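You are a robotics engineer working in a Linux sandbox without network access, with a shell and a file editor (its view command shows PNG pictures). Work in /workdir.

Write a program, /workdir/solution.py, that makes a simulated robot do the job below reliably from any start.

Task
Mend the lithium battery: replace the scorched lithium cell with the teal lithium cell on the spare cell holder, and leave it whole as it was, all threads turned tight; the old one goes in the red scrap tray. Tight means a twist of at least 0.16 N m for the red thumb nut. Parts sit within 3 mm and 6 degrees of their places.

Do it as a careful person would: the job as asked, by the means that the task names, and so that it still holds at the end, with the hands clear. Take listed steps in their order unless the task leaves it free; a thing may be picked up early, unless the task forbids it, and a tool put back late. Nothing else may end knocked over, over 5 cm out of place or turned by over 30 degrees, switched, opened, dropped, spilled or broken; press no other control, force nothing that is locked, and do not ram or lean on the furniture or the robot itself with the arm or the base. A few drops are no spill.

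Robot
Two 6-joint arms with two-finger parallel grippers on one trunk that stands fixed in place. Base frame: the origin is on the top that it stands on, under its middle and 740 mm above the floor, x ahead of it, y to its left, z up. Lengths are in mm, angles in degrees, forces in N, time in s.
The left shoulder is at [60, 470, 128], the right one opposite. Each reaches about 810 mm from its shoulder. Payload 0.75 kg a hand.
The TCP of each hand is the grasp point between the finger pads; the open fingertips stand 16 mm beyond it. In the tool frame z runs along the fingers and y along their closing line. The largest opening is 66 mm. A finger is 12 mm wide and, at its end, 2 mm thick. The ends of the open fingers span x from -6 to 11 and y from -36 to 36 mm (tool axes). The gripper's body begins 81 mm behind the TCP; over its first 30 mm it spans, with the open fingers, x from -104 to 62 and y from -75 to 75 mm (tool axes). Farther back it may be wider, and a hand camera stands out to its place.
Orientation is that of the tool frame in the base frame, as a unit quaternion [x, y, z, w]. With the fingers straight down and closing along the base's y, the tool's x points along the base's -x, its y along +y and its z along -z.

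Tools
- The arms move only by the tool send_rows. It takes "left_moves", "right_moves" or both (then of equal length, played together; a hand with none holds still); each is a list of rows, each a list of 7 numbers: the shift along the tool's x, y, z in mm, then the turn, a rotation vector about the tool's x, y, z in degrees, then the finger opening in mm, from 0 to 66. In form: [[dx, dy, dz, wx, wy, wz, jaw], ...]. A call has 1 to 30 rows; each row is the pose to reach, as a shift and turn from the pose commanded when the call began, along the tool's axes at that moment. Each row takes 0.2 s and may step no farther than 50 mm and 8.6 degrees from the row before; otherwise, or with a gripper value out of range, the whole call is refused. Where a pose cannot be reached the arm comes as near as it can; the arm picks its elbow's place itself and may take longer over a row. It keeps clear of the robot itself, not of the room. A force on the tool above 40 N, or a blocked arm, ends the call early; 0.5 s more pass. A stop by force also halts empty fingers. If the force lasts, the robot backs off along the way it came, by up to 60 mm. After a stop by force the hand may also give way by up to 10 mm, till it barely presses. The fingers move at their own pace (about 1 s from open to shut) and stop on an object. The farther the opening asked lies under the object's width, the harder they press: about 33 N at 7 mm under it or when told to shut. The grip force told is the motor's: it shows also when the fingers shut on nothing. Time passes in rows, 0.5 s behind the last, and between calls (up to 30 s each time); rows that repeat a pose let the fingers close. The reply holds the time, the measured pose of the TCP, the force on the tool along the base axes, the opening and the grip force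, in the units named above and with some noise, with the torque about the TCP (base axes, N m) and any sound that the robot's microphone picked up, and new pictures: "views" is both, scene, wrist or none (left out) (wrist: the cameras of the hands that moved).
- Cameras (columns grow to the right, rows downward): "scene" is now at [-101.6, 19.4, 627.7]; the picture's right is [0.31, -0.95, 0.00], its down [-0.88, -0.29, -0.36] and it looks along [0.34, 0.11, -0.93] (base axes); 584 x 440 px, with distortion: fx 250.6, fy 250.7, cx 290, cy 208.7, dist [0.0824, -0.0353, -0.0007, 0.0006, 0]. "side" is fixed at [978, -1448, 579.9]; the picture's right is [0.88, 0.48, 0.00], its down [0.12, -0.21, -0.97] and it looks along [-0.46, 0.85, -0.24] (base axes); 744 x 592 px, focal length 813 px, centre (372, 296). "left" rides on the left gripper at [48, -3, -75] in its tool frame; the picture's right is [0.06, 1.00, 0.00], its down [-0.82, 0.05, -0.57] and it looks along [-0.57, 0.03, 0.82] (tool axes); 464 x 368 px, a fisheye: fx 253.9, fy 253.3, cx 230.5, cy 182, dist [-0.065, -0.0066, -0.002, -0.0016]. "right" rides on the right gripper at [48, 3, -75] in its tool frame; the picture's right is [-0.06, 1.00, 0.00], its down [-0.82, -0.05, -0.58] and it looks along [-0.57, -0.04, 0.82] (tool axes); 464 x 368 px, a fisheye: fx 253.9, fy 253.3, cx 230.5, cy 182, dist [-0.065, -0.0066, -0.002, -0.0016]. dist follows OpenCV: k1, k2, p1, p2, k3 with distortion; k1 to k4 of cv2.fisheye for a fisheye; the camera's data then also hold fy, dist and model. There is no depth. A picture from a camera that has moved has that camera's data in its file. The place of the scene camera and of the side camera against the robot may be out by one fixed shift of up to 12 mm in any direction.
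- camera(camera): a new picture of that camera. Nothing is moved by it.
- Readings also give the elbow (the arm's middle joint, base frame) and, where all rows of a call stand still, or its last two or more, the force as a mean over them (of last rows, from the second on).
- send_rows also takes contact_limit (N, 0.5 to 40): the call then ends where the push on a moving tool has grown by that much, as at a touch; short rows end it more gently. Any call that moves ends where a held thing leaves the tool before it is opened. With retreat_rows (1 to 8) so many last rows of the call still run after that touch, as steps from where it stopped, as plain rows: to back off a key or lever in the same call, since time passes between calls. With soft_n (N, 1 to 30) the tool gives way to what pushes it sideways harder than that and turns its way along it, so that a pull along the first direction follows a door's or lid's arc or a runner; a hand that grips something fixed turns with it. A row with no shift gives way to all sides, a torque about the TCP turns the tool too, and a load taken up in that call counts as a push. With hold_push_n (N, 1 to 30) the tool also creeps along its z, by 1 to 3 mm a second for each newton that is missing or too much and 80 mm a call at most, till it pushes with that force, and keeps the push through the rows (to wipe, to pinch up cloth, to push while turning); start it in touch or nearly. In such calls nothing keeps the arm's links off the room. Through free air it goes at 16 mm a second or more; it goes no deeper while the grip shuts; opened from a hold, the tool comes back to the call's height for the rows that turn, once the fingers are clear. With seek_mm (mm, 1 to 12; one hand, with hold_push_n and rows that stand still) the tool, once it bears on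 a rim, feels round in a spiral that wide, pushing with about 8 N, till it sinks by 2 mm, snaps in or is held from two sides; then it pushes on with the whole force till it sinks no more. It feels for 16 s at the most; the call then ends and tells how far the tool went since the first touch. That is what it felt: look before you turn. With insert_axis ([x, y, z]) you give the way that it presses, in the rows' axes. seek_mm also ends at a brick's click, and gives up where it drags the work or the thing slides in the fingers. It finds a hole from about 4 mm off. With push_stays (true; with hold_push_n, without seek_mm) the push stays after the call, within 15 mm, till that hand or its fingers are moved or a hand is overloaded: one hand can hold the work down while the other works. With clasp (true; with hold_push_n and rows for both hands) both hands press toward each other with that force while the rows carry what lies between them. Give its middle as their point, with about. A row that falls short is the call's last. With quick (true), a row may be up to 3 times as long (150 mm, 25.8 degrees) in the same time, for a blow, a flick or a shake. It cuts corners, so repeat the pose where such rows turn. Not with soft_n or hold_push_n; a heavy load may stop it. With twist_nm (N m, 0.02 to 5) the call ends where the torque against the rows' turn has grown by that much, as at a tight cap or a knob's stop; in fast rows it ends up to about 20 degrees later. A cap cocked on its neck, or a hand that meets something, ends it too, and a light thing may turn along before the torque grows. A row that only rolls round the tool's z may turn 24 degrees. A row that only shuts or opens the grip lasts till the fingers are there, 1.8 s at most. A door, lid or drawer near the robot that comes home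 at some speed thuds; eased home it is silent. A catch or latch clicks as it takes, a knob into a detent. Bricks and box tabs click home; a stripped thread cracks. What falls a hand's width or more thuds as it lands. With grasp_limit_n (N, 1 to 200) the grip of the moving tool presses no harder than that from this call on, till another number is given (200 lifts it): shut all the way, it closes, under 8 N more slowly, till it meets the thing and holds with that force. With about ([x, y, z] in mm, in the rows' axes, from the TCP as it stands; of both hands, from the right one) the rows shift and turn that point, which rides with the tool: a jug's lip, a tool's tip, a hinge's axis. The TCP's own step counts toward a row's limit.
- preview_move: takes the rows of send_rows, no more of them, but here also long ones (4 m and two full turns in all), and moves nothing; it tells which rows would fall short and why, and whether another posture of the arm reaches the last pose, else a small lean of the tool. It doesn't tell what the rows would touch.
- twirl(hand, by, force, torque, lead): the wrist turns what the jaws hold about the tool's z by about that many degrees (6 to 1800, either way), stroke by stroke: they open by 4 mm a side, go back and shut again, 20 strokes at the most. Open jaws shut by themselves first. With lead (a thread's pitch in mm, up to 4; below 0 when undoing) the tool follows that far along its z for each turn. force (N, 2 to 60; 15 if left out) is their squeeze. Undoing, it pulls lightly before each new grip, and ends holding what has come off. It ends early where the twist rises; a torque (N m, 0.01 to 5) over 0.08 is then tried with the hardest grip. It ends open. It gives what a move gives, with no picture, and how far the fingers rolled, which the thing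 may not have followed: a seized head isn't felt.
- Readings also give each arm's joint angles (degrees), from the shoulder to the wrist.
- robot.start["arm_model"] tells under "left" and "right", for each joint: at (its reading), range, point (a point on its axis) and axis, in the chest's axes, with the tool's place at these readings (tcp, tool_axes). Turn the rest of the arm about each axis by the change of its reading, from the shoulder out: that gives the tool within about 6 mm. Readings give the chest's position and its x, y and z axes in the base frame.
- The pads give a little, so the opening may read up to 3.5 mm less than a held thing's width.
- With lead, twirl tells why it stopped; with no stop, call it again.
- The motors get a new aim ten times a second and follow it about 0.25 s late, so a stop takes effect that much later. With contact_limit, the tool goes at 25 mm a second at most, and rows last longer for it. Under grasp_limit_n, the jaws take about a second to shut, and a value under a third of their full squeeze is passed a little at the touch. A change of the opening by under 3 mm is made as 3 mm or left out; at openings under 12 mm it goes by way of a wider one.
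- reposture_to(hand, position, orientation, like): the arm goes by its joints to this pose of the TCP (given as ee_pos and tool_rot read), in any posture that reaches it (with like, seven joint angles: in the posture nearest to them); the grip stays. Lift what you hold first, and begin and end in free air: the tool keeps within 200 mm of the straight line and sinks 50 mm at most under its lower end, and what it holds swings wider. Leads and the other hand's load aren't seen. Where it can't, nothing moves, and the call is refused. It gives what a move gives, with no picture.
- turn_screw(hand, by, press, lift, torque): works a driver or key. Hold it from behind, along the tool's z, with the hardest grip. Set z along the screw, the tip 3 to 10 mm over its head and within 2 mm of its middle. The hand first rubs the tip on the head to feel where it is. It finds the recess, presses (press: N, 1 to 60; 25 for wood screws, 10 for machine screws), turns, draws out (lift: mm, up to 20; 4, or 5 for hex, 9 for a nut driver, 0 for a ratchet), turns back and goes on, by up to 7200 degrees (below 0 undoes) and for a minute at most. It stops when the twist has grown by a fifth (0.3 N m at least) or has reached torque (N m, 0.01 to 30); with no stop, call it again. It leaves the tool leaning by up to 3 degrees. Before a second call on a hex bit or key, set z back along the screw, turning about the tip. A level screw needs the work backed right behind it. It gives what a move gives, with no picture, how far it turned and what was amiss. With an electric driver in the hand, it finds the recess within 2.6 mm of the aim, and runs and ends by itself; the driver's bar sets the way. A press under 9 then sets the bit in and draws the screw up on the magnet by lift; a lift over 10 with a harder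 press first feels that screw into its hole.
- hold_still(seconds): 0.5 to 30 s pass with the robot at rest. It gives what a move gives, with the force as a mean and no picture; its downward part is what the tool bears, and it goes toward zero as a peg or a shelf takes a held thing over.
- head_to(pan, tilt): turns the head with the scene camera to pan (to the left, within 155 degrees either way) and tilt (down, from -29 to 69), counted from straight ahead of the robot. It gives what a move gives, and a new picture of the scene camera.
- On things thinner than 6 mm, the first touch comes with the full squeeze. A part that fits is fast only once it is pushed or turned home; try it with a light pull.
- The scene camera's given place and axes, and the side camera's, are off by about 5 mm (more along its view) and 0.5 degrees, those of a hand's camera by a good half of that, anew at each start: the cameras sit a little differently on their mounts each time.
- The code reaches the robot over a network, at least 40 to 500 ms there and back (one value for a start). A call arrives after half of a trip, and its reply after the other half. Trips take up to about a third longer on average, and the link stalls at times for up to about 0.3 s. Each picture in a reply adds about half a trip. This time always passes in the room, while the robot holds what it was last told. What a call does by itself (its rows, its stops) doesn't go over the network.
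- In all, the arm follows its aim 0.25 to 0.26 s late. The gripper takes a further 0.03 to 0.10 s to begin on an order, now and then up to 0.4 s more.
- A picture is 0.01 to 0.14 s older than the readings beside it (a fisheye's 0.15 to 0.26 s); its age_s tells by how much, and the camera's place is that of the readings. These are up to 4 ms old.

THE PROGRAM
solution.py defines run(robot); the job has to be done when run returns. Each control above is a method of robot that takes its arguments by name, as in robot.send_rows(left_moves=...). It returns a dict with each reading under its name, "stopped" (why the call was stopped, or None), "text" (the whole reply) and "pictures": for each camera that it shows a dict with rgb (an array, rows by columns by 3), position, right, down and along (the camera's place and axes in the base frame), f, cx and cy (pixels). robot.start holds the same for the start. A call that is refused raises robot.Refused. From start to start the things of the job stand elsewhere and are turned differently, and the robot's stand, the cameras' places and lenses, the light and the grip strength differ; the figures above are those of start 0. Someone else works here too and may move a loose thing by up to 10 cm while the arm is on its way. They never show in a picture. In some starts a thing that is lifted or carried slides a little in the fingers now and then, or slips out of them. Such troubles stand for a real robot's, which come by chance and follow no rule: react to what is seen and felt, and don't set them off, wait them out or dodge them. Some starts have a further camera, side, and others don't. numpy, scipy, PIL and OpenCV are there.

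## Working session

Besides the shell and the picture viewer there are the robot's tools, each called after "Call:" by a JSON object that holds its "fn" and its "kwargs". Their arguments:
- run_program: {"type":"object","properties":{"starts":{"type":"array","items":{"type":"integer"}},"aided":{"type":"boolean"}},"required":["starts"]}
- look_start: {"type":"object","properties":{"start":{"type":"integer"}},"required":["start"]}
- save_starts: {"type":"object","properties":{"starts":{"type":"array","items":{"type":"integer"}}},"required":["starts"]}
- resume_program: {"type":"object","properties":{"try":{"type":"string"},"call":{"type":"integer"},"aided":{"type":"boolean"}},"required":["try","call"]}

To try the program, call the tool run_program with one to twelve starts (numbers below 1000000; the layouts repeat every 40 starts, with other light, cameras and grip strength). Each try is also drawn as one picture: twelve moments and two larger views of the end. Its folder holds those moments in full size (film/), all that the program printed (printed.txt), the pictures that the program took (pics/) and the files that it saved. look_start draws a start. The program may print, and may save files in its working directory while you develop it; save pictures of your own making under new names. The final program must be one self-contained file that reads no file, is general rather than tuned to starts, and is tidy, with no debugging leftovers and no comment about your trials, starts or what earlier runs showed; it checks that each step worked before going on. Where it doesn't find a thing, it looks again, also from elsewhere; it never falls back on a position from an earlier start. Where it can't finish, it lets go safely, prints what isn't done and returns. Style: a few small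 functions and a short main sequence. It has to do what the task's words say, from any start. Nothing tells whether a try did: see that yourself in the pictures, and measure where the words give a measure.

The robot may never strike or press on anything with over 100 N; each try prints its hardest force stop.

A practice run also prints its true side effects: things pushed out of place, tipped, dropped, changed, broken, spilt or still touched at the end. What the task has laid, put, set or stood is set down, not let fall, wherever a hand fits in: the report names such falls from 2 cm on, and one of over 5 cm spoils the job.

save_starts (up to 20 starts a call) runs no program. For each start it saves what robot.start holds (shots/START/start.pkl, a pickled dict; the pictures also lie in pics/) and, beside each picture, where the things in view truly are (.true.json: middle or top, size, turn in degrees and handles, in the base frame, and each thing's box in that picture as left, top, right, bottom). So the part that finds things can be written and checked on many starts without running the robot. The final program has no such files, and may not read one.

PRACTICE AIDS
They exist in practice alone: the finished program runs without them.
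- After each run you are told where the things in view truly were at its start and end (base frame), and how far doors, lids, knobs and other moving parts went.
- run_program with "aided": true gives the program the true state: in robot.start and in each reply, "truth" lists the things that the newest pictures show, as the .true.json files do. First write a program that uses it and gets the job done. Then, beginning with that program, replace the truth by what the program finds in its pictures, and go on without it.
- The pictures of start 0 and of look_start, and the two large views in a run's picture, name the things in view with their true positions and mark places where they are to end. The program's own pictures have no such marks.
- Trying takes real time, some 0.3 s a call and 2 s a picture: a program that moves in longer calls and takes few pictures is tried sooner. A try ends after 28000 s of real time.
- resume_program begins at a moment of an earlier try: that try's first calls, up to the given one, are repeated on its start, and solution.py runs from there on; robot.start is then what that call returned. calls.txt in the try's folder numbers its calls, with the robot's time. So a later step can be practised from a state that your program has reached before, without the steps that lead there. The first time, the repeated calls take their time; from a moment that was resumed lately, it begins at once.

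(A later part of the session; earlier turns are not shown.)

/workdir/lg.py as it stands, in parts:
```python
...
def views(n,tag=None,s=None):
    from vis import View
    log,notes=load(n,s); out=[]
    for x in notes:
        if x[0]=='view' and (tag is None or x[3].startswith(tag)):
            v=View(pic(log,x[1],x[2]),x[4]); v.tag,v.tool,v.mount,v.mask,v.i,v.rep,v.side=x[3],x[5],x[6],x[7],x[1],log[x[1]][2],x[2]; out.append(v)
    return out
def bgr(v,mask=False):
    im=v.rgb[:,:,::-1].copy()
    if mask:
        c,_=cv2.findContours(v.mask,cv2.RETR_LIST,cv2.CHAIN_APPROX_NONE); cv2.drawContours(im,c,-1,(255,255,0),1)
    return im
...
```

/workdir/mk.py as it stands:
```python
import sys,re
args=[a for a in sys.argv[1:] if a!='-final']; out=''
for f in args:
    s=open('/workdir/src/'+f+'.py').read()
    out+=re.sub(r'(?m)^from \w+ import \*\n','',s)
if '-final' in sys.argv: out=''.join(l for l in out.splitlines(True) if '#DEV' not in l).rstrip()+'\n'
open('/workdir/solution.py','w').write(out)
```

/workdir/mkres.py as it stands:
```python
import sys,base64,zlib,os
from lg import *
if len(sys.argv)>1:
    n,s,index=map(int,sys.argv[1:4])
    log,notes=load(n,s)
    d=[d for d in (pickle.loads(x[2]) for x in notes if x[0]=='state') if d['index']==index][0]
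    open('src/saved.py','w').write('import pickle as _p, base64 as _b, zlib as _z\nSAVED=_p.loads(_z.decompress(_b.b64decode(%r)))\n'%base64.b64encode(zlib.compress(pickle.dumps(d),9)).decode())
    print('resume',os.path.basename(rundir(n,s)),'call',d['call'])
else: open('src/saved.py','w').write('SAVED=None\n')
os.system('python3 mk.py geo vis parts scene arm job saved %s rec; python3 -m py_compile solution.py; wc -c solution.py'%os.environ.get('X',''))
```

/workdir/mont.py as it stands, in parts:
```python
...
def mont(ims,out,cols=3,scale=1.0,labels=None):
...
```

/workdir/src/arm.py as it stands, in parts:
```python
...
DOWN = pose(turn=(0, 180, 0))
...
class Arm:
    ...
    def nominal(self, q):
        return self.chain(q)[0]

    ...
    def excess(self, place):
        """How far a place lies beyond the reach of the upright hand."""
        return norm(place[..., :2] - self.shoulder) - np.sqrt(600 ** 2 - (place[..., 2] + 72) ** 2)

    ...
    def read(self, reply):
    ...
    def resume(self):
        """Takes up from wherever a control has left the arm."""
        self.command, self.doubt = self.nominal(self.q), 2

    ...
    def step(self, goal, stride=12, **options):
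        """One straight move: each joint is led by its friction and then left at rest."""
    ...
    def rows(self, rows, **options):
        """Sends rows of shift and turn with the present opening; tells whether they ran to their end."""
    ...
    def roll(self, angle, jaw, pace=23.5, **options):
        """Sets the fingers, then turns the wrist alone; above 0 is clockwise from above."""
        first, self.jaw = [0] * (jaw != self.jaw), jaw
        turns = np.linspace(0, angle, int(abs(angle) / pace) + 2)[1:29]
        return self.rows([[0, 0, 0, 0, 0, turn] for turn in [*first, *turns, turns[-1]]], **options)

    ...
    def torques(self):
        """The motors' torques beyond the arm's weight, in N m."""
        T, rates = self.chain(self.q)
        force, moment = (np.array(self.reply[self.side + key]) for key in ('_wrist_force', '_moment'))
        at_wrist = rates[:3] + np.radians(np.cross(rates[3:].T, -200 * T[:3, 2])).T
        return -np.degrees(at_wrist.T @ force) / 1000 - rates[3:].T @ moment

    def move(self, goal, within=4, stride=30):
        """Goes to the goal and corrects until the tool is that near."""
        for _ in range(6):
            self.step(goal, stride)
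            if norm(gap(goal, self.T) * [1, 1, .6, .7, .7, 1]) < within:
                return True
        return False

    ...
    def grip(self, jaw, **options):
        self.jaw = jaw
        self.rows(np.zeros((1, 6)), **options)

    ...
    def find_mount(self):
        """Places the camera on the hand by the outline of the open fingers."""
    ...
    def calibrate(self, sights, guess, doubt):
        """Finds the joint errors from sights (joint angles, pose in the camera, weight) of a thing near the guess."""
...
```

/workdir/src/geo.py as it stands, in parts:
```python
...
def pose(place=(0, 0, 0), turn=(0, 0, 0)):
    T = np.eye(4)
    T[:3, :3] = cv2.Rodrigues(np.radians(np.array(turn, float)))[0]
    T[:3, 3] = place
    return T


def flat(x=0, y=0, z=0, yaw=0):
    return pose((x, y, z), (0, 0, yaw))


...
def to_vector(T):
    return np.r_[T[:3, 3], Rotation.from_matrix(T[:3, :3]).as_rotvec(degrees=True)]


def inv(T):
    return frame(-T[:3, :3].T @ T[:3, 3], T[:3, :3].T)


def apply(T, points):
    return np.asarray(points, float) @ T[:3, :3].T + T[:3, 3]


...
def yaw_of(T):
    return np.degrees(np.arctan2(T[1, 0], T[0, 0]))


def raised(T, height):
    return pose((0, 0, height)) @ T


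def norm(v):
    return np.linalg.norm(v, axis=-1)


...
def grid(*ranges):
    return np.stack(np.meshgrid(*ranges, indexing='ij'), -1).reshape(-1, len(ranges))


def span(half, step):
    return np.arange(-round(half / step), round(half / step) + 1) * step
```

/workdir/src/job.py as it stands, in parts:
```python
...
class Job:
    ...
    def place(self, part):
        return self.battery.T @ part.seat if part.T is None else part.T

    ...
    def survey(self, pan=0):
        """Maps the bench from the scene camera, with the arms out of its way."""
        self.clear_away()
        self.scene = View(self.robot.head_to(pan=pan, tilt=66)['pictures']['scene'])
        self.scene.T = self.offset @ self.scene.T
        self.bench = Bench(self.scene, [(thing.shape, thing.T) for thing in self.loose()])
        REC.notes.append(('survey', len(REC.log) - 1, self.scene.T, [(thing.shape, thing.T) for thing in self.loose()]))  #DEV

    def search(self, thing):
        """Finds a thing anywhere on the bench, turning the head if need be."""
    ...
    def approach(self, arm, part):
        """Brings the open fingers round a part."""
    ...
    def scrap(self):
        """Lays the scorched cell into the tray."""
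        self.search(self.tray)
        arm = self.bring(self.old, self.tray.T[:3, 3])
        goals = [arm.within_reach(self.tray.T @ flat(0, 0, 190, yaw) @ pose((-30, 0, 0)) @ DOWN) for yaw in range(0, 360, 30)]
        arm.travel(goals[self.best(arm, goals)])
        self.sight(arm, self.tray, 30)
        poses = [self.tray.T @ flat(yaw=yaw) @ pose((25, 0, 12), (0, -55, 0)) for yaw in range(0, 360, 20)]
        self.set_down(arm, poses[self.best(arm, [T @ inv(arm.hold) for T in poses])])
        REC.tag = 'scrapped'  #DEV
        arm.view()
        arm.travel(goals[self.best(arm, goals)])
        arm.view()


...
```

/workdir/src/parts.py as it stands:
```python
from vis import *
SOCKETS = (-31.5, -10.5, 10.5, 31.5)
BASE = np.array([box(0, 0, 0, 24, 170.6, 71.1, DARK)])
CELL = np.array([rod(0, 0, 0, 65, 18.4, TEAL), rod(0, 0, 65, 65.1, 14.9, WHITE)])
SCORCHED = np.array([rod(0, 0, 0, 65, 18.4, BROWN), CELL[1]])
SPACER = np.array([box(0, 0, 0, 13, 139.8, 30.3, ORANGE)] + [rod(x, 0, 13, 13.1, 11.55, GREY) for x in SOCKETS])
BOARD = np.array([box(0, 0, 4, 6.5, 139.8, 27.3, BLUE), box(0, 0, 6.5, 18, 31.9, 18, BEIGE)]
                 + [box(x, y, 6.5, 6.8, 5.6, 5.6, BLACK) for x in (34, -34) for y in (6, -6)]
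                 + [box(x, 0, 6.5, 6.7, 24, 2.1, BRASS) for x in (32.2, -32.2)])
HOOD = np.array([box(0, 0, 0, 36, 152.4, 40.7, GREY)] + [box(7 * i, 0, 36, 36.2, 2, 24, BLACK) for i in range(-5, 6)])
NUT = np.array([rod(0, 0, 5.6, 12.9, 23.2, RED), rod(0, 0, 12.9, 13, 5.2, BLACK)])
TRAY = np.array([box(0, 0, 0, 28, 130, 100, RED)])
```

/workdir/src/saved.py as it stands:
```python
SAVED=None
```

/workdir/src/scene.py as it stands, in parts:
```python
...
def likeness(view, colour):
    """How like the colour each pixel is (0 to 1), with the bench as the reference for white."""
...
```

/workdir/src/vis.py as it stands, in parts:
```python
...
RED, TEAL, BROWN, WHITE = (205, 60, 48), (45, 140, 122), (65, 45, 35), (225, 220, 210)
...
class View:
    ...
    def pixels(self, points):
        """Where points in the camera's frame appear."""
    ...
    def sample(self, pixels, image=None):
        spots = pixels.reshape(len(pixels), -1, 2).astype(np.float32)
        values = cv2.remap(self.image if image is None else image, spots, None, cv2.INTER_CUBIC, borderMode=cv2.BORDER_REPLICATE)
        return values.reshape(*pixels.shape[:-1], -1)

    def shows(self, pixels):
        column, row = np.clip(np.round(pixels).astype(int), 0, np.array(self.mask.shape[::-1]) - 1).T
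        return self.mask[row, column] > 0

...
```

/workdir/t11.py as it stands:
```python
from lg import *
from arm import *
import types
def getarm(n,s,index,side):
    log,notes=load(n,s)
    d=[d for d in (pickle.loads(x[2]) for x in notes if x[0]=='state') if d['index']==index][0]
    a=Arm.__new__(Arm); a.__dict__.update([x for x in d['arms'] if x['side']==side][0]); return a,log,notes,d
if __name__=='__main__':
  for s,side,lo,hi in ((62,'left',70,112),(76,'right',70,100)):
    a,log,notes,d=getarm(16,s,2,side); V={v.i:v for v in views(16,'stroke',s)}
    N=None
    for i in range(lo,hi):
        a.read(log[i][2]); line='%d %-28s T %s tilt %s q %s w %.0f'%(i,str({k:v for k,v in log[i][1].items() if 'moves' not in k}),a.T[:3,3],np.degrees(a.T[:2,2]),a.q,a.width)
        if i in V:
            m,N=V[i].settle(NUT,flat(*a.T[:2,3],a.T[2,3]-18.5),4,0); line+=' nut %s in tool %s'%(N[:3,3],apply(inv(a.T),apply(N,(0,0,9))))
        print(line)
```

Call:
{"fn": "run_program", "kwargs": {"starts": [76,62,45], "aided": true}}

```text
start 76: the program ran to its end; ended at 106 s after 53 calls; force stops 0; side effects: none; picture: runs/021_start76/film.png
truly, at the start (base frame, mm): battery base middle [200.0, -38.0, 52.0], turned -69.0 degrees; teal lithium cell middle [189.0, -8.0, 41.0], turned -69.0 degrees; teal lithium cell middle [197.0, -28.0, 41.0], turned -69.0 degrees; teal lithium cell middle [212.0, -288.0, 33.0], turned 92.0 degrees; teal lithium cell middle [212.0, -67.0, 41.0], turned -69.0 degrees; grey battery hood middle [200.0, -38.0, 78.0], turned -69.0 degrees; red thumb nut middle [179.0, 18.0, 102.0], turned -69.0 degrees; red thumb nut middle [222.0, -94.0, 102.0], turned -69.0 degrees; scorched lithium cell middle [204.0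, -48.0, 41.0], turned -69.0 degrees; red scrap tray top [251.0, 167.0, 4.0], turned -86.0 degrees; battery leaflet middle [460.0, -123.0, 133.0], turned -84.0 degrees; red scrap tray middle [251.0, 167.0, 14.0], turned -86.0 degrees; spare cell holder middle [261.0, -262.0, 11.0], turned -92.0 degrees; yellow polishing cloth middle [423.0, 310.0, 18.0], its own corners [[497.0, 290.0, 1.0], [512.0, 374.0, 7.0], [339.0, 287.0, 1.0], [414.0, 184.0, 1.0]], 29% lying open
truly, at the end (base frame, mm): battery base middle [200.0, -38.0, 52.0], turned -69.0 degrees; teal lithium cell middle [189.0, -9.0, 41.0], turned -69.0 degrees; teal lithium cell middle [197.0, -29.0, 41.0], turned -69.0 degrees; teal lithium cell middle [212.0, -288.0, 33.0], turned 92.0 degrees; teal lithium cell middle [212.0, -68.0, 41.0], turned -69.0 degrees; grey battery hood middle [200.0, -38.0, 78.0], turned -69.0 degrees; red thumb nut middle [179.0, 18.0, 102.0], turned -89.0 degrees; red thumb nut middle [222.0, -94.0, 102.0], turned -69.0 degrees; scorched lithium cell middle [204.0, -48.0, 41.0], turned -69.0 degrees; red scrap tray top [251.0, 167.0, 4.0], turned -86.0 degrees; red scrap tray middle [251.0, 167.0, 14.0], turned -86.0 degrees; battery leaflet middle [460.0, -123.0, 133.0], turned -84.0 degrees; spare cell holder middle [261.0, -262.0, 11.0], turned -92.0 degrees; yellow polishing cloth middle [423.0, 310.0, 18.0], its own corners [[497.0, 290.0, 1.0], [512.0, 374.0, 7.0], [339.0, 287.0, 1.0], [414.0, 184.0, 1.0]], 29% lying open
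2 -0.1] 0.99
   cal [ 0.7 -0.1 -0.3 -0.2 -0.2 -0. ] 0.91
   cal [ 1.1 -0.1 -0.5 -0.  -0.6  0.2] 0.97
   cal [ 1.3  0.1 -0.9 -0.1 -0.3 -0. ] 0.89
right [ 0.1  0.1 -0.5 -0.2 -1.6 -0.4  0.  -0.   0.   0.1  0.   0.  -0.3 -0.  -4.5 -1.2 -0.1] 0.4103486826633048
   sight nut 25 battery [-0.2 -0.3 -0.5 -0.1] 0.95
   sight nut 5 battery [-0.  -0.3 -0.1 -0. ] 0.96
q5 100.1 cmd 0.1 0.018 0.02 [179.0, 18.0] 96.0 y-69.0 t0 [200.0, -38.0] 0.0 y-69.0 t0
q5 96.7 cmd -0.5 -0.088 -0.09 [179.0, 18.0] 96.0 y-66.0 t0 [200.0, -38.0] 0.0 y-69.0 t0
q5 92.5 cmd -0.2 -0.101 -0.1 [178.0, 17.0] 96.0 y-61.0 t0 [200.0, -38.0] 0.0 y-68.0 t0
q5 88.7 cmd -0.3 -0.088 -0.09 [178.0, 17.0] 96.0 y-58.0 t0 [200.0, -38.0] 0.0 y-68.0 t0
q5 84.5 cmd -0.2 -0.111 -0.11 [178.0, 17.0] 96.0 y-54.0 t0 [200.0, -38.0] 0.0 y-68.0 t0
q5 80.3 cmd 0.1 -0.071 -0.07 [178.0, 17.0] 96.0 y-49.0 t0 [200.0, -38.0] 0.0 y-68.0 t0
q5 76.7 cmd -0.3 -0.081 -0.08 [178.0, 17.0] 96.0 y-46.0 t0 [200.0, -38.0] 0.0 y-68.0 t0
q5 72.8 cmd -0.4 -0.076 -0.08 [178.0, 17.0] 96.0 y-42.0 t0 [200.0, -38.0] 0.0 y-68.0 t0
q5 68.7 cmd -0.4 -0.080 -0.08 [178.0, 18.0] 96.0 y-38.0 t0 [200.0, -38.0] 0.0 y-68.0 t0
q5 64.7 cmd -0.3 -0.079 -0.08 [178.0, 18.0] 96.0 y-34.0 t0 [200.0, -38.0] 0.0 y-68.0 t0
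q5 60.7 cmd -0.3 -0.088 -0.09 [178.0, 18.0] 96.0 y-30.0 t0 [200.0, -38.0] 0.0 y-68.0 t0
== 50 tight [] call 40 t=81
   off [-1.8 -1.1 -0.4] [-1.   0.1 17.9]   STOP stopped in row 29 (right hand): the torque grew by the amount asked; the commanded pose is now the measured one []
   stroke 260 z 95.0 m 0.71 w 22.9 stopped in row 29 (right hand): the torque grew by the amount asked; the commanded pose is now the measured one -0.12 [178.0, 18.0] 96.0 y171.0 t0 [200.0, -38.0] 0.0 y-68.0 t0
q5 99.7 cmd 0.2 -0.119 -0.12 [179.0, 18.0] 96.0 y-88.0 t0 [201.0, -38.0] 0.0 y-69.0 t0
q5 101.4 cmd 1.4 0.160 0.16 [179.0, 18.0] 96.0 y-88.0 t0 [201.0, -38.0] 0.0 y-69.0 t0
q5 104.5 cmd 1.3 0.191 0.19 [179.0, 18.0] 96.0 y-88.0 t0 [201.0, -38.0] 0.0 y-69.0 t0
q5 107.7 cmd 1.2 0.131 0.13 [179.0, 18.0] 96.0 y-89.0 t0 [201.0, -38.0] 0.0 y-69.0 t0
q5 110.9 cmd 0.9 0.144 0.14 [179.0, 18.0] 96.0 y-89.0 t0 [201.0, -38.0] 0.0 y-69.0 t0
q5 114.2 cmd 0.7 -0.020 -0.02 [179.0, 18.0] 96.0 y-89.0 t0 [201.0, -38.0] 0.0 y-69.0 t0
q5 117.0 cmd 0.9 0.104 0.1 [179.0, 18.0] 96.0 y-89.0 t0 [201.0, -38.0] 0.0 y-69.0 t0
q5 119.7 cmd 1.2 0.181 0.18 [179.0, 17.0] 96.0 y-89.0 t0 [200.0, -38.0] 0.0 y-69.0 t0
q5 122.4 cmd 1.5 0.211 0.21 [179.0, 18.0] 96.0 y-89.0 t0 [200.0, -38.0] 0.0 y-69.0 t0

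start 62: the program ran to its end; ended at 95 s after 49 calls; force stops 0; side effects: none; picture: runs/021_start62/film.png
truly, at the start (base frame, mm): battery base middle [262.0, 71.0, 52.0], turned -74.0 degrees; teal lithium cell middle [253.0, 101.0, 41.0], turned -74.0 degrees; teal lithium cell middle [259.0, 81.0, 41.0], turned -74.0 degrees; teal lithium cell middle [271.0, -123.0, 37.0], turned -78.0 degrees; teal lithium cell middle [271.0, 41.0, 41.0], turned -74.0 degrees; grey battery hood middle [262.0, 71.0, 78.0], turned -74.0 degrees; red thumb nut middle [245.0, 129.0, 102.0], turned -74.0 degrees; red thumb nut middle [278.0, 13.0, 102.0], turned -74.0 degrees; scorched lithium cell middle [265.0, 61.0, 41.0], turned -74.0 degrees; red scrap tray top [273.0, 291.0, 4.0], turned -97.0 degrees; yellow polishing cloth middle [423.0, 410.0, 18.0], its own corners [[497.0, 390.0, 1.0], [512.0, 474.0, 7.0], [339.0, 387.0, 1.0], [414.0, 284.0, 1.0]], 29% lying open; red scrap tray middle [273.0, 291.0, 14.0], turned -97.0 degrees; spare cell holder middle [271.0, -123.0, 11.0], turned -78.0 degrees
truly, at the end (base frame, mm): battery base middle [260.0, 72.0, 52.0], turned -74.0 degrees; teal lithium cell middle [252.0, 102.0, 41.0], turned -74.0 degrees; teal lithium cell middle [258.0, 82.0, 41.0], turned -74.0 degrees; teal lithium cell middle [271.0, -123.0, 37.0], turned -78.0 degrees; teal lithium cell middle [269.0, 42.0, 41.0], turned -74.0 degrees; grey battery hood middle [260.0, 72.0, 78.0], turned -74.0 degrees; red thumb nut middle [244.0, 130.0, 102.0], turned -99.0 degrees; red thumb nut middle [277.0, 14.0, 102.0], turned -74.0 degrees; scorched lithium cell middle [263.0, 62.0, 41.0], turned -74.0 degrees; red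 scrap tray top [273.0, 291.0, 4.0], turned -97.0 degrees; red scrap tray middle [273.0, 291.0, 14.0], turned -97.0 degrees; battery leaflet middle [440.0, -16.0, 133.0], turned -91.0 degrees; spare cell holder middle [271.0, -123.0, 11.0], turned -78.0 degrees; yellow polishing cloth middle [423.0, 410.0, 18.0], its own corners [[497.0, 390.0, 1.0], [512.0, 474.0, 7.0], [339.0, 387.0, 1.0], [414.0, 284.0, 1.0]], 29% lying open
] 0.89
   cal [-1.1  1.5  0.1  0.6  0.5  0.1] 0.92
   cal [-1.5  0.5 -0.1  0.2  0.4  0.1] 0.92
   cal [-0.9 -0.4 -0.2 -0.1  0.3  0. ] 0.94
left [ -0.2   0.6  -0.7  -6.1  -1.   -0.7  -0.   -0.    0.   -0.    0.   -0.1  -0.5  -0.1  -3.  -11.6   2.3] 0.579035781520728
   sight nut 25 battery [ 0.1 -0.4  0.3 -0.1] 0.85
   sight nut 5 battery [-0.  -0.2 -0.4  0. ] 0.90
q5 99.8 cmd 0.5 0.041 0.01 [245.0, 129.0] 96.0 y-74.0 t0 [262.0, 71.0] 0.0 y-74.0 t0
q5 96.9 cmd -0.5 -0.170 -0.21 [245.0, 129.0] 96.0 y-71.0 t0 [262.0, 71.0] 0.0 y-74.0 t0
q5 93.0 cmd -0.6 -0.135 -0.17 [245.0, 129.0] 96.0 y-67.0 t0 [262.0, 71.0] 0.0 y-74.0 t0
q5 88.5 cmd -0.1 -0.008 0.03 [245.0, 129.0] 96.0 y-62.0 t0 [262.0, 71.0] 0.0 y-74.0 t0
q5 84.8 cmd -0.5 -0.077 -0.09 [245.0, 129.0] 96.0 y-59.0 t0 [262.0, 71.0] 0.0 y-74.0 t0
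q5 80.9 cmd -0.5 -0.106 -0.14 [245.0, 129.0] 96.0 y-55.0 t0 [262.0, 71.0] 0.0 y-74.0 t0
q5 76.9 cmd -0.6 -0.118 -0.14 [245.0, 129.0] 96.0 y-51.0 t0 [262.0, 71.0] 0.0 y-74.0 t0
q5 72.4 cmd -0.0 -0.022 0.01 [245.0, 129.0] 96.0 y-46.0 t0 [262.0, 71.0] 0.0 y-74.0 t0
q5 68.7 cmd -0.3 -0.080 -0.13 [245.0, 129.0] 96.0 y-43.0 t0 [262.0, 71.0] 0.0 y-74.0 t0
q5 64.5 cmd -0.2 -0.031 0.01 [245.0, 129.0] 96.0 y-38.0 t0 [262.0, 71.0] 0.0 y-74.0 t0
q5 60.6 cmd -0.3 -0.040 -0.04 [245.0, 129.0] 96.0 y-34.0 t0 [262.0, 71.0] 0.0 y-74.0 t0
== 50 tight [] call 36 t=68
   off [0.  0.  0.5] [-0.7 -0.1 19.2]   STOP stopped in row 30 (left hand): the torque grew by the amount asked; the commanded pose is now the measured one []
   stroke 274 z 96.4 m 0.74 w 22.5 stopped in row 30 (left hand): the torque grew by the amount asked; the commanded pose is now the measured one -0.19 [245.0, 129.0] 96.0 y165.0 t0 [262.0, 71.0] 0.0 y-74.0 t0
q5 113.8 cmd 0.3 -0.096 -0.1 [245.0, 129.0] 96.0 y-96.0 t0 [262.0, 71.0] 0.0 y-74.0 t0
q5 115.4 cmd 1.7 0.172 0.21 [245.0, 129.0] 96.0 y-96.0 t0 [262.0, 71.0] 0.0 y-74.0 t0
q5 118.2 cmd 1.9 0.182 0.19 [245.0, 129.0] 96.0 y-97.0 t0 [262.0, 71.0] 0.0 y-74.0 t0
q5 121.1 cmd 2.1 0.242 0.25 [245.0, 129.0] 96.0 y-98.0 t0 [262.0, 71.0] 0.0 y-74.0 t0
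q5 124.6 cmd 1.6 0.191 0.17 [245.0, 129.0] 96.0 y-98.0 t0 [262.0, 71.0] 0.0 y-74.0 t0
q5 127.6 cmd 1.6 0.099 0.12 [245.0, 129.0] 96.0 y-98.0 t0 [261.0, 71.0] 0.0 y-74.0 t0
q5 130.2 cmd 2.1 0.245 0.24 [245.0, 129.0] 96.0 y-99.0 t0 [261.0, 72.0] 0.0 y-74.0 t0
q5 133.6 cmd 1.6 0.143 0.16 [244.0, 130.0] 96.0 y-98.0 t0 [261.0, 72.0] 0.0 y-74.0 t0
q5 136.4 cmd 1.8 0.206 0.2 [244.0, 130.0] 96.0 y-99.0 t0 [260.0, 72.0] 0.0 y-74.0 t0

start 45: the program ran to its end; ended at 103 s after 49 calls; force stops 0; side effects: none; picture: runs/021_start45/film.png
truly, at the start (base frame, mm): battery base middle [270.0, 138.0, 52.0], turned -74.0 degrees; teal lithium cell middle [262.0, 168.0, 41.0], turned -74.0 degrees; teal lithium cell middle [267.0, 148.0, 41.0], turned -74.0 degrees; teal lithium cell middle [337.0, -74.0, 33.0], turned -15.0 degrees; teal lithium cell middle [279.0, 108.0, 41.0], turned -74.0 degrees; grey battery hood middle [270.0, 138.0, 78.0], turned -74.0 degrees; red thumb nut middle [254.0, 196.0, 102.0], turned -74.0 degrees; red thumb nut middle [286.0, 80.0, 102.0], turned -74.0 degrees; scorched lithium cell middle [273.0, 128.0, 41.0], turned -74.0 degrees; red scrap tray top [249.0, 348.0, 4.0], turned -78.0 degrees; red scrap tray middle [249.0, 348.0, 14.0], turned -78.0 degrees; yellow polishing cloth middle [423.0, 460.0, 18.0], its own corners [[497.0, 440.0, 1.0], [512.0, 524.0, 7.0], [339.0, 437.0, 1.0], [414.0, 334.0, 1.0]], 29% lying open; spare cell holder middle [280.0, -140.0, 11.0], turned -106.0 degrees; battery leaflet middle [490.0, 42.0, 133.0], turned -94.0 degrees
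truly, at the end (base frame, mm): battery base middle [270.0, 139.0, 52.0], turned -75.0 degrees; teal lithium cell middle [262.0, 169.0, 41.0], turned -75.0 degrees; teal lithium cell middle [268.0, 149.0, 41.0], turned -75.0 degrees; teal lithium cell middle [337.0, -74.0, 33.0], turned -15.0 degrees; teal lithium cell middle [279.0, 108.0, 41.0], turned -75.0 degrees; grey battery hood middle [270.0, 139.0, 78.0], turned -75.0 degrees; red thumb nut middle [254.0, 196.0, 102.0], turned -104.0 degrees; red thumb nut middle [286.0, 81.0, 102.0], turned -75.0 degrees; scorched lithium cell middle [273.0, 128.0, 41.0], turned -75.0 degrees; red scrap tray top [249.0, 348.0, 4.0], turned -78.0 degrees; red scrap tray middle [249.0, 348.0, 14.0], turned -78.0 degrees; battery leaflet middle [490.0, 42.0, 133.0], turned -94.0 degrees; yellow polishing cloth middle [423.0, 460.0, 18.0], its own corners [[497.0, 440.0, 1.0], [512.0, 524.0, 7.0], [339.0, 437.0, 1.0], [414.0, 334.0, 1.0]], 29% lying open; spare cell holder middle [280.0, -140.0, 11.0], turned -106.0 degrees
path>.Job object at 0x7f1a1d0f5160>] call 0 t=0
search battery 0.88 [284. 136.   0.] 
mount left [-0.9  0.  -1.4  0.4 -0.  -0. ] 0.97
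   cal [ 9.8 14.4  0.6  1.  -0.6 -0.2] 0.91
   cal [ 0.3  0.5 -0.1  0.1  0.1  0. ] 0.92
   cal [-1.  -0.9  0.  -0.   0.4  0. ] 0.92
   cal [-0.9  0.9 -0.4  0.2  0.2  0.1] 0.89
   cal [-0.2 -0.  -0.1  0.1  0.2 -0.1] 0.87
left [ 0.1  0.3 -0.3 -0.7 -0.7 -0.  -0.  -0.   0.1 -0.   0.  -0.2  0.1 -0.   5.5  7.1 -0.1] 0.345449122724972
   sight nut 25 battery [-0.3  0.1 -0.2 -0.1] 0.90
   sight nut 5 battery [ 0.1 -0.3 -0.1  0. ] 0.93
q5 100.0 cmd 0.1 -0.001 0.0 [254.0, 196.0] 96.0 y-74.0 t0 [270.0, 138.0] 0.0 y-74.0 t0
q5 96.5 cmd -0.4 -0.116 -0.12 [254.0, 196.0] 96.0 y-73.0 t0 [270.0, 138.0] 0.0 y-74.0 t0
q5 92.6 cmd -0.5 -0.105 -0.11 [254.0, 196.0] 96.0 y-69.0 t0 [270.0, 138.0] 0.0 y-74.0 t0
q5 88.2 cmd -0.2 -0.052 -0.05 [254.0, 196.0] 96.0 y-65.0 t0 [270.0, 138.0] 0.0 y-74.0 t0
q5 84.6 cmd -0.3 -0.125 -0.13 [254.0, 196.0] 96.0 y-62.0 t0 [270.0, 138.0] 0.0 y-74.0 t0
q5 80.1 cmd -0.0 -0.052 -0.05 [254.0, 196.0] 96.0 y-57.0 t0 [270.0, 138.0] 0.0 y-74.0 t0
q5 76.1 cmd 0.1 -0.058 -0.06 [254.0, 196.0] 96.0 y-53.0 t0 [270.0, 138.0] 0.0 y-74.0 t0
q5 72.8 cmd -0.6 -0.104 -0.11 [254.0, 196.0] 96.0 y-50.0 t0 [270.0, 138.0] 0.0 y-74.0 t0
q5 68.5 cmd -0.3 -0.125 -0.13 [254.0, 196.0] 96.0 y-46.0 t0 [270.0, 138.0] 0.0 y-74.0 t0
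q5 64.0 cmd 0.0 -0.012 -0.01 [254.0, 196.0] 96.0 y-42.0 t0 [270.0, 138.0] 0.0 y-74.0 t0
q5 60.6 cmd -0.4 -0.165 -0.17 [254.0, 196.0] 96.0 y-38.0 t0 [270.0, 138.0] 0.0 y-74.0 t0
== 50 tight [] call 36 t=73
   off [-0.3 -0.4  0.8] [-0.2  1.  17.1]   stroke 278 z 96.6 m 0.74 w 22.5 None 0.19 [254.0, 196.0] 96.0 y161.0 t0 [270.0, 138.0] 0.0 y-74.0 t0
q5 118.8 cmd 0.8 0.127 0.13 [255.0, 196.0] 96.0 y-94.0 t0 [271.0, 139.0] 0.0 y-75.0 t0
q5 121.5 cmd 1.2 0.199 0.2 [255.0, 196.0] 96.0 y-96.0 t0 [271.0, 139.0] 0.0 y-75.0 t0
q5 124.4 cmd 1.2 0.272 0.27 [255.0, 196.0] 96.0 y-99.0 t0 [271.0, 139.0] 0.0 y-75.0 t0
q5 127.7 cmd 1.0 0.238 0.24 [255.0, 196.0] 96.0 y-102.0 t0 [271.0, 139.0] 0.0 y-75.0 t0
q5 130.5 cmd 1.2 0.281 0.28 [255.0, 196.0] 96.0 y-102.0 t0 [271.0, 139.0] 0.0 y-75.0 t0
q5 133.5 cmd 1.2 0.242 0.24 [254.0, 196.0] 96.0 y-103.0 t0 [271.0, 139.0] 0.0 y-75.0 t0
q5 136.7 cmd 1.0 0.230 0.23 [254.0, 196.0] 96.0 y-103.0 t0 [270.0, 138.0] 0.0 y-75.0 t0
q5 139.9 cmd 0.7 0.162 0.16 [254.0, 196.0] 96.0 y-104.0 t0 [270.0, 138.0] 0.0 y-75.0 t0
q5 142.6 cmd 1.1 0.172 0.17 [254.0, 196.0] 96.0 y-104.0 t0 [270.0, 139.0] 0.0 y-75.0 t0
```

```bash
cd /workdir && cat > src/exp9.py <<'E'

def tight(job):
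    job.search(job.battery)
    arm=min(job.arms,key=lambda arm: arm.excess(job.battery.T[:3, 3])); arm.find_mount(); job.calibrate(arm,20); job.survey()
    nut=job.nuts[0]; job.approach(arm,nut); nut.T=job.place(nut)
    def yaws():
        n=min([t for t in REC.true if 'nut' in t['name']],key=lambda t:norm(np.array(t['centre'][:2])-nut.T[:2,3])); b=[t for t in REC.true if 'base' in t['name']][0]
        return 'rel %.0f base %.0f'%((b['yaw']-n['yaw']+180)%360-180,b['yaw'])
    def tell(t=''): print(t,'q5 %.0f lag %.1f'%(arm.q[5], to_vector(inv(arm.nominal(arm.q))@arm.command)[5]), '%.2f'%arm.torques()[5], yaws(), 'F',arm.reply[arm.side+'_grip_force'])
    arm.roll(-60-arm.q[5],nut.opening,views='wrist'); arm.grip(0,grasp_limit_n=200)
    arm.roll(-30,0,views='wrist'); tell('undone')
    for i in range(9):
        arm.rows([[0,0,0,0,0,5],[0,0,0,0,0,10]], views='wrist'); tell()
    arm.rows([[0,0,0,0,0,20],[0,0,0,0,0,40]], views='wrist'); tell('fast')
    for i in range(4):
        arm.rows([[0,0,0,0,0,-5],[0,0,0,0,0,-10]], views='wrist'); tell('back')
    for torque in (.16,.2,.3):
        arm.grip(0); arm.roll(-90,0,views='wrist'); tell('undone')
        r=arm.read(REC.twirl(hand=arm.side,by=360,force=25,torque=torque,lead=.8)); arm.resume(); arm.jaw=nut.opening
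        print([l for l in r['text'].split('\n') if not l.startswith(('left','right','chest','head','time'))]); arm.grip(nut.opening,views='wrist'); tell('twirl %.2f'%torque)
        arm.move(flat(*nut.T[:3,3],yaw_of(arm.T@DOWN))@pose((0,0,nut.grip))@DOWN,1.5)
    arm.grip(45); arm.step(raised(arm.T,40))
def steps(job): return [(tight,job)]
E
X=exp9 python3 mkres.py
```

```text
56057 solution.py
```

Call:
{"fn": "run_program", "kwargs": {"starts": [76,62,45], "aided": true}}

```text
start 76: the program ran to its end; ended at 162 s after 60 calls; force stops 0; side effects: none; picture: runs/022_start76/film.png
truly, at the start (base frame, mm): battery base middle [200.0, -38.0, 52.0], turned -69.0 degrees; teal lithium cell middle [189.0, -8.0, 41.0], turned -69.0 degrees; teal lithium cell middle [197.0, -28.0, 41.0], turned -69.0 degrees; teal lithium cell middle [212.0, -288.0, 33.0], turned 92.0 degrees; teal lithium cell middle [212.0, -67.0, 41.0], turned -69.0 degrees; grey battery hood middle [200.0, -38.0, 78.0], turned -69.0 degrees; red thumb nut middle [179.0, 18.0, 102.0], turned -69.0 degrees; red thumb nut middle [222.0, -94.0, 102.0], turned -69.0 degrees; scorched lithium cell middle [204.0, -48.0, 41.0], turned -69.0 degrees; red scrap tray top [251.0, 167.0, 4.0], turned -86.0 degrees; battery leaflet middle [460.0, -123.0, 133.0], turned -84.0 degrees; red scrap tray middle [251.0, 167.0, 14.0], turned -86.0 degrees; spare cell holder middle [261.0, -262.0, 11.0], turned -92.0 degrees; yellow polishing cloth middle [423.0, 310.0, 18.0], its own corners [[497.0, 290.0, 1.0], [512.0, 374.0, 7.0], [339.0, 287.0, 1.0], [414.0, 184.0, 1.0]], 29% lying open
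truly, at the end (base frame, mm): battery base middle [185.0, -47.0, 52.0], turned -91.0 degrees; teal lithium cell middle [186.0, -16.0, 41.0], turned -91.0 degrees; teal lithium cell middle [185.0, -37.0, 41.0], turned -91.0 degrees; teal lithium cell middle [212.0, -288.0, 33.0], turned 92.0 degrees; teal lithium cell middle [184.0, -79.0, 41.0], turned -91.0 degrees; grey battery hood middle [185.0, -47.0, 78.0], turned -91.0 degrees; red thumb nut middle [186.0, 13.0, 102.0], turned -144.0 degrees; red thumb nut middle [184.0, -107.0, 102.0], turned -91.0 degrees; scorched lithium cell middle [185.0, -58.0, 41.0], turned -91.0 degrees; red scrap tray top [251.0, 167.0, 4.0], turned -86.0 degrees; red scrap tray middle [251.0, 167.0, 14.0], turned -86.0 degrees; battery leaflet middle [460.0, -123.0, 133.0], turned -84.0 degrees; spare cell holder middle [261.0, -262.0, 11.0], turned -92.0 degrees; yellow polishing cloth middle [423.0, 310.0, 18.0], its own corners [[497.0, 290.0, 1.0], [512.0, 374.0, 7.0], [339.0, 287.0, 1.0], [414.0, 184.0, 1.0]], 29% lying open
== 0 tight [<<run_path>.Job object at 0x7f7833abd160>] call 0 t=0
search battery 0.84 [204. -32.   0.] 
mount right [ 1.2  0.4 -0.1 -0.4  0.1 -0.3] 0.99
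   cal [-16.6   8.7  -2.2   1.4   2.   -0.6] 0.90
   cal [-0.6 -0.2  0.3  0.1  0.2  0. ] 0.99
   cal [ 0.1 -0.  -0.  -0.2 -0.2 -0. ] 0.91
   cal [ 0.9  0.2 -0.3  0.1 -0.5  0.1] 0.96
   cal [ 1.3  0.4 -0.6  0.  -0.4 -0.1] 0.89
right [ 0.1  0.  -0.4 -0.1 -1.6 -0.7  0.   0.   0.1  0.  -0.   0.1 -0.2 -0.1 -4.6 -0.9  0.3] 0.3846470341345087
   sight nut 25 battery [-0.1  0.  -0.3 -0.2] 0.98
   sight nut 5 battery [ 0.2 -0.6 -0.1  0.1] 0.97
undone q5 -90 lag -0.3 -0.12 rel -31 base -70 F 33.2
 q5 -81 lag 0.7 0.07 rel -22 base -70 F 32.9
 q5 -71 lag 0.8 0.09 rel -12 base -70 F 33.4
 q5 -61 lag 0.9 0.10 rel -2 base -70 F 32.8
 q5 -51 lag 0.8 0.16 rel 7 base -70 F 33.0
 q5 -41 lag 0.7 0.19 rel 10 base -70 F 32.8
 q5 -31 lag 1.3 0.28 rel 18 base -70 F 33.1
 q5 -21 lag 1.3 0.30 rel 26 base -70 F 33.1
 q5 -12 lag 1.6 0.38 rel 34 base -70 F 33.0
 q5 -2 lag 1.8 0.42 rel 41 base -70 F 32.8
fast q5 38 lag 1.7 0.28 rel 45 base -70 F 32.5
back q5 31 lag -0.7 -0.10 rel 45 base -70 F 33.5
back q5 22 lag -1.8 -0.39 rel 44 base -70 F 32.9
back q5 11 lag -1.3 -0.31 rel 34 base -70 F 32.8
back q5 1 lag -1.4 -0.24 rel 24 base -70 F 33.7
undone q5 -90 lag -0.5 -0.05 rel -67 base -70 F 32.9
['fingers rolled: 111.0', 'strokes: 3', 'stopped: the twist at the wrist rose to the torque asked for']
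twirl 0.16 q5 50 lag 0.1 0.02 rel 38 base -70 F 0.0
undone q5 -39 lag -0.0 -0.07 rel -50 base -70 F 33.0
['fingers rolled: 83.0', 'strokes: 2', 'stopped: the twist at the wrist rose to the torque asked for']
twirl 0.20 q5 32 lag -0.0 0.01 rel 19 base -70 F 0.0
undone q5 -57 lag 0.0 -0.00 rel -70 base -70 F 33.0
['fingers rolled: 173.0', 'strokes: 3', 'stopped: the twist at the wrist rose to the torque asked for']
twirl 0.30 q5 140 lag 0.1 0.04 rel 53 base -91 F 0.0

start 62: the program ran to its end; ended at 129 s after 61 calls; force stops 0; side effects: none; picture: runs/022_start62/film.png
truly, at the start (base frame, mm): battery base middle [262.0, 71.0, 52.0], turned -74.0 degrees; teal lithium cell middle [253.0, 101.0, 41.0], turned -74.0 degrees; teal lithium cell middle [259.0, 81.0, 41.0], turned -74.0 degrees; teal lithium cell middle [271.0, -123.0, 37.0], turned -78.0 degrees; teal lithium cell middle [271.0, 41.0, 41.0], turned -74.0 degrees; grey battery hood middle [262.0, 71.0, 78.0], turned -74.0 degrees; red thumb nut middle [245.0, 129.0, 102.0], turned -74.0 degrees; red thumb nut middle [278.0, 13.0, 102.0], turned -74.0 degrees; scorched lithium cell middle [265.0, 61.0, 41.0], turned -74.0 degrees; red scrap tray top [273.0, 291.0, 4.0], turned -97.0 degrees; yellow polishing cloth middle [423.0, 410.0, 18.0], its own corners [[497.0, 390.0, 1.0], [512.0, 474.0, 7.0], [339.0, 387.0, 1.0], [414.0, 284.0, 1.0]], 29% lying open; red scrap tray middle [273.0, 291.0, 14.0], turned -97.0 degrees; spare cell holder middle [271.0, -123.0, 11.0], turned -78.0 degrees
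truly, at the end (base frame, mm): battery base middle [270.0, 74.0, 52.0], turned -81.0 degrees; teal lithium cell middle [265.0, 105.0, 41.0], turned -80.0 degrees; teal lithium cell middle [268.0, 84.0, 41.0], turned -80.0 degrees; teal lithium cell middle [271.0, -123.0, 37.0], turned -78.0 degrees; teal lithium cell middle [276.0, 43.0, 41.0], turned -82.0 degrees; grey battery hood middle [270.0, 74.0, 78.0], turned -81.0 degrees; red thumb nut middle [261.0, 133.0, 102.0], turned 65.0 degrees; red thumb nut middle [280.0, 15.0, 102.0], turned -81.0 degrees; scorched lithium cell middle [272.0, 64.0, 41.0], turned -80.0 degrees; red scrap tray top [273.0, 291.0, 4.0], turned -97.0 degrees; red scrap tray middle [273.0, 291.0, 14.0], turned -97.0 degrees; battery leaflet middle [440.0, -16.0, 133.0], turned -91.0 degrees; spare cell holder middle [271.0, -123.0, 11.0], turned -78.0 degrees; yellow polishing cloth middle [423.0, 410.0, 18.0], its own corners [[497.0, 390.0, 1.0], [512.0, 474.0, 7.0], [339.0, 387.0, 1.0], [414.0, 284.0, 1.0]], 29% lying open
== 0 tight [<<run_path>.Job object at 0x7f8d7fb91160>] call 0 t=0
search battery 0.85 [268.  76.   0.] 
mount left [ 3.5  2.3 -2.8 -0.1  0.3 -0.4] 1.00
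   cal [-0.7 30.6  1.9  6.1 -0.3  2.2] 0.92
   cal [ 0.2 -0.2  0.4  0.2 -0.3 -0. ] 0.89
   cal [0.  1.8 0.2 0.7 0.2 0. ] 0.89
   cal [-0.5  0.   0.   0.1  0.2  0. ] 0.92
   cal [-1.   0.1 -0.5 -0.1  0.3  0.1] 0.94
left [ -0.2   0.1  -0.   -6.1  -1.2  -0.5   0.   -0.    0.   -0.    0.   -0.1  -0.5  -0.1  -0.9 -11.2   2.3] 0.5467103590816568
   sight nut 25 battery [-0.4 -0.2 -0.6 -0.1] 0.85
   sight nut 5 battery [-0.1 -0.2  0.5  0. ] 0.90
undone q5 -89 lag -0.5 -0.08 rel -29 base -74 F 33.0
 q5 -81 lag 0.9 0.13 rel -21 base -74 F 32.4
 q5 -71 lag 0.8 0.12 rel -11 base -74 F 33.1
 q5 -61 lag 0.8 0.18 rel -1 base -74 F 33.1
 q5 -51 lag 1.2 0.15 rel 9 base -74 F 32.8
 q5 -41 lag 1.2 0.24 rel 19 base -74 F 32.8
 q5 -32 lag 1.6 0.30 rel 28 base -74 F 32.8
 q5 -22 lag 1.9 0.39 rel 37 base -74 F 32.8
 q5 -12 lag 2.0 0.45 rel 44 base -74 F 33.3
 q5 -2 lag 2.0 0.40 rel 44 base -76 F 33.4
fast q5 39 lag 1.6 0.15 rel 54 base -76 F 32.3
back q5 32 lag -1.6 -0.43 rel 54 base -73 F 32.9
back q5 22 lag -1.9 -0.41 rel 44 base -73 F 32.9
back q5 12 lag -1.8 -0.33 rel 34 base -73 F 33.0
back q5 1 lag -1.5 -0.39 rel 24 base -73 F 33.1
undone q5 -90 lag -0.6 -0.12 rel -70 base -76 F 33.3
['fingers rolled: 25.0', 'strokes: 2', 'stopped: the twist at the wrist rose to the torque asked for']
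twirl 0.16 q5 -40 lag -0.0 0.00 rel -56 base -77 F 0.0
undone q5 -129 lag -0.3 -0.02 rel -144 base -76 F 32.7
['fingers rolled: 30.0', 'strokes: 2', 'stopped: the twist at the wrist rose to the torque asked for']
twirl 0.20 q5 -72 lag 0.0 -0.05 rel -126 base -79 F 0.1
undone q5 -162 lag -0.2 -0.02 rel -145 base -80 F 17.6
['fingers rolled: 0.0', 'strokes: 0', 'stopped: the jaws are shut, and hold nothing']
twirl 0.30 q5 -162 lag 0.2 0.05 rel -147 base -80 F 0.1

start 45: the program ran to its end; ended at 148 s after 66 calls; force stops 0; side effects: none; picture: runs/022_start45/film.png
truly, at the start (base frame, mm): battery base middle [270.0, 138.0, 52.0], turned -74.0 degrees; teal lithium cell middle [262.0, 168.0, 41.0], turned -74.0 degrees; teal lithium cell middle [267.0, 148.0, 41.0], turned -74.0 degrees; teal lithium cell middle [337.0, -74.0, 33.0], turned -15.0 degrees; teal lithium cell middle [279.0, 108.0, 41.0], turned -74.0 degrees; grey battery hood middle [270.0, 138.0, 78.0], turned -74.0 degrees; red thumb nut middle [254.0, 196.0, 102.0], turned -74.0 degrees; red thumb nut middle [286.0, 80.0, 102.0], turned -74.0 degrees; scorched lithium cell middle [273.0, 128.0, 41.0], turned -74.0 degrees; red scrap tray top [249.0, 348.0, 4.0], turned -78.0 degrees; red scrap tray middle [249.0, 348.0, 14.0], turned -78.0 degrees; yellow polishing cloth middle [423.0, 460.0, 18.0], its own corners [[497.0, 440.0, 1.0], [512.0, 524.0, 7.0], [339.0, 437.0, 1.0], [414.0, 334.0, 1.0]], 29% lying open; spare cell holder middle [280.0, -140.0, 11.0], turned -106.0 degrees; battery leaflet middle [490.0, 42.0, 133.0], turned -94.0 degrees
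truly, at the end (base frame, mm): battery base middle [266.0, 100.0, 52.0], turned -83.0 degrees; teal lithium cell middle [262.0, 131.0, 41.0], turned -84.0 degrees; teal lithium cell middle [265.0, 111.0, 41.0], turned -83.0 degrees; teal lithium cell middle [337.0, -74.0, 33.0], turned -15.0 degrees; teal lithium cell middle [269.0, 69.0, 41.0], turned -83.0 degrees; grey battery hood middle [266.0, 100.0, 78.0], turned -83.0 degrees; red thumb nut middle [259.0, 159.0, 102.0], turned -120.0 degrees; red thumb nut middle [273.0, 40.0, 102.0], turned -83.0 degrees; scorched lithium cell middle [267.0, 90.0, 41.0], turned -84.0 degrees; red scrap tray top [249.0, 348.0, 4.0], turned -78.0 degrees; red scrap tray middle [249.0, 348.0, 14.0], turned -78.0 degrees; battery leaflet middle [490.0, 42.0, 133.0], turned -94.0 degrees; yellow polishing cloth middle [423.0, 460.0, 18.0], its own corners [[497.0, 440.0, 1.0], [512.0, 524.0, 7.0], [339.0, 437.0, 1.0], [414.0, 334.0, 1.0]], 29% lying open; spare cell holder middle [280.0, -140.0, 11.0], turned -106.0 degrees
== 0 tight [<<run_path>.Job object at 0x7fcad4a45160>] call 0 t=0
search battery 0.88 [284. 136.   0.] 
mount left [-0.9  0.  -1.4  0.4 -0.  -0. ] 0.97
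   cal [ 9.9 14.5  0.6  1.  -0.7 -0.2] 0.91
   cal [ 0.4  0.4 -0.2  0.1  0.   0.1] 0.93
   cal [-1.1 -0.5 -0.   0.   0.5  0.1] 0.92
   cal [-0.9  0.8 -0.3  0.3  0.2  0. ] 0.89
   cal [-0.6  0.1 -0.5 -0.   0.3 -0.1] 0.88
left [ 0.1  0.5 -0.6 -0.8 -0.5  0.2 -0.  -0.   0.  -0.   0.  -0.2 -0.   0.   4.8  6.5 -0.3] 0.3325001676605709
   sight nut 25 battery [-0.3 -0.2  0.2 -0. ] 0.89
   sight nut 5 battery [ 0.3 -0.1 -0.   0. ] 0.93
undone q5 -89 lag -0.5 -0.05 rel -30 base -74 F 32.6
 q5 -80 lag 0.5 0.02 rel -21 base -74 F 32.8
 q5 -70 lag 0.6 0.10 rel -11 base -74 F 33.4
 q5 -61 lag 0.8 0.16 rel -2 base -74 F 33.0
 q5 -51 lag 1.0 0.22 rel 6 base -74 F 33.0
 q5 -41 lag 1.2 0.24 rel 15 base -74 F 33.1
 q5 -31 lag 1.3 0.33 rel 24 base -74 F 32.9
 q5 -22 lag 1.8 0.39 rel 30 base -75 F 33.0
 q5 -12 lag 2.1 0.45 rel 39 base -75 F 33.4
 q5 -1 lag 1.6 0.35 rel 40 base -76 F 32.6
fast q5 38 lag 2.2 0.27 rel 53 base -77 F 32.9
back q5 32 lag -1.9 -0.44 rel 53 base -73 F 33.4
back q5 22 lag -2.0 -0.49 rel 43 base -73 F 32.8
back q5 12 lag -1.8 -0.36 rel 33 base -73 F 32.9
back q5 1 lag -1.3 -0.22 rel 23 base -73 F 33.4
undone q5 -89 lag -0.9 -0.14 rel -70 base -76 F 33.1
['fingers rolled: 110.0', 'strokes: 3', 'stopped: the grip shut on nothing']
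twirl 0.16 q5 45 lag 0.1 -0.01 rel 37 base -85 F 0.0
undone q5 -45 lag -0.6 -0.07 rel 37 base -83 F 17.5
['fingers rolled: 0.0', 'strokes: 0', 'stopped: the jaws are shut, and hold nothing']
twirl 0.20 q5 -45 lag 0.5 -0.04 rel 37 base -83 F 0.2
undone q5 -136 lag 0.6 0.03 rel 37 base -83 F 25.2
['fingers rolled: 0.0', 'strokes: 0', 'stopped: the jaws are shut, and hold nothing']
twirl 0.30 q5 -136 lag -0.0 -0.01 rel 37 base -83 F 0.1
```

```bash
cd /workdir && grep -n "spot" runs/016_start76/printed.txt; python3 - <<'E'
from lg import *
from t11 import *
from scene import *
a,log,notes,d=getarm(17,76,8,'left')
print(a.limits)
tray=d['parts'][d['job']['tray'][1]]['T']
V=views(17,'scrapped',76); ims=[]
for v in V:
    P=apply(inv(v.T)@tray,grid(span(54,3),span(39,3),[8])); u=v.pixels(P); ok=v.shows(u); l=v.sample(u,likeness(v,RED))[:,0]
    print(v.i,ok.mean(),(l[ok]<.5).mean()); im=bgr(v)
    for p,k in zip(u[ok],l[ok]): cv2.circle(im,tuple(p.round().astype(int)),0,(255,255,0) if k<.5 else (0,0,0),-1)
    ims.append(im)
mont(ims[:2],'v/m.png',2,1.5,['a','b'])
E
```

```text
30:   spot nut [100 232   0] 280 73.575195
44:   spot nut [ 100 -236    0] 80 36.787598
51:   spot hood [  28 -212    0] 100 32.0
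58:   spot board [ 148 -152    0] 100 34.3628
65:   spot spacer [ 280 -368    0] 20 37.562798
[[-175.  175.]
 [-104.   70.]
 [   2.  178.]
 [-175.  175.]
 [-105.  126.]
 [-175.  175.]]
36 0.7117117117117117 0.15330520393811534
40 0.9669669669669669 0.09420289855072464
```

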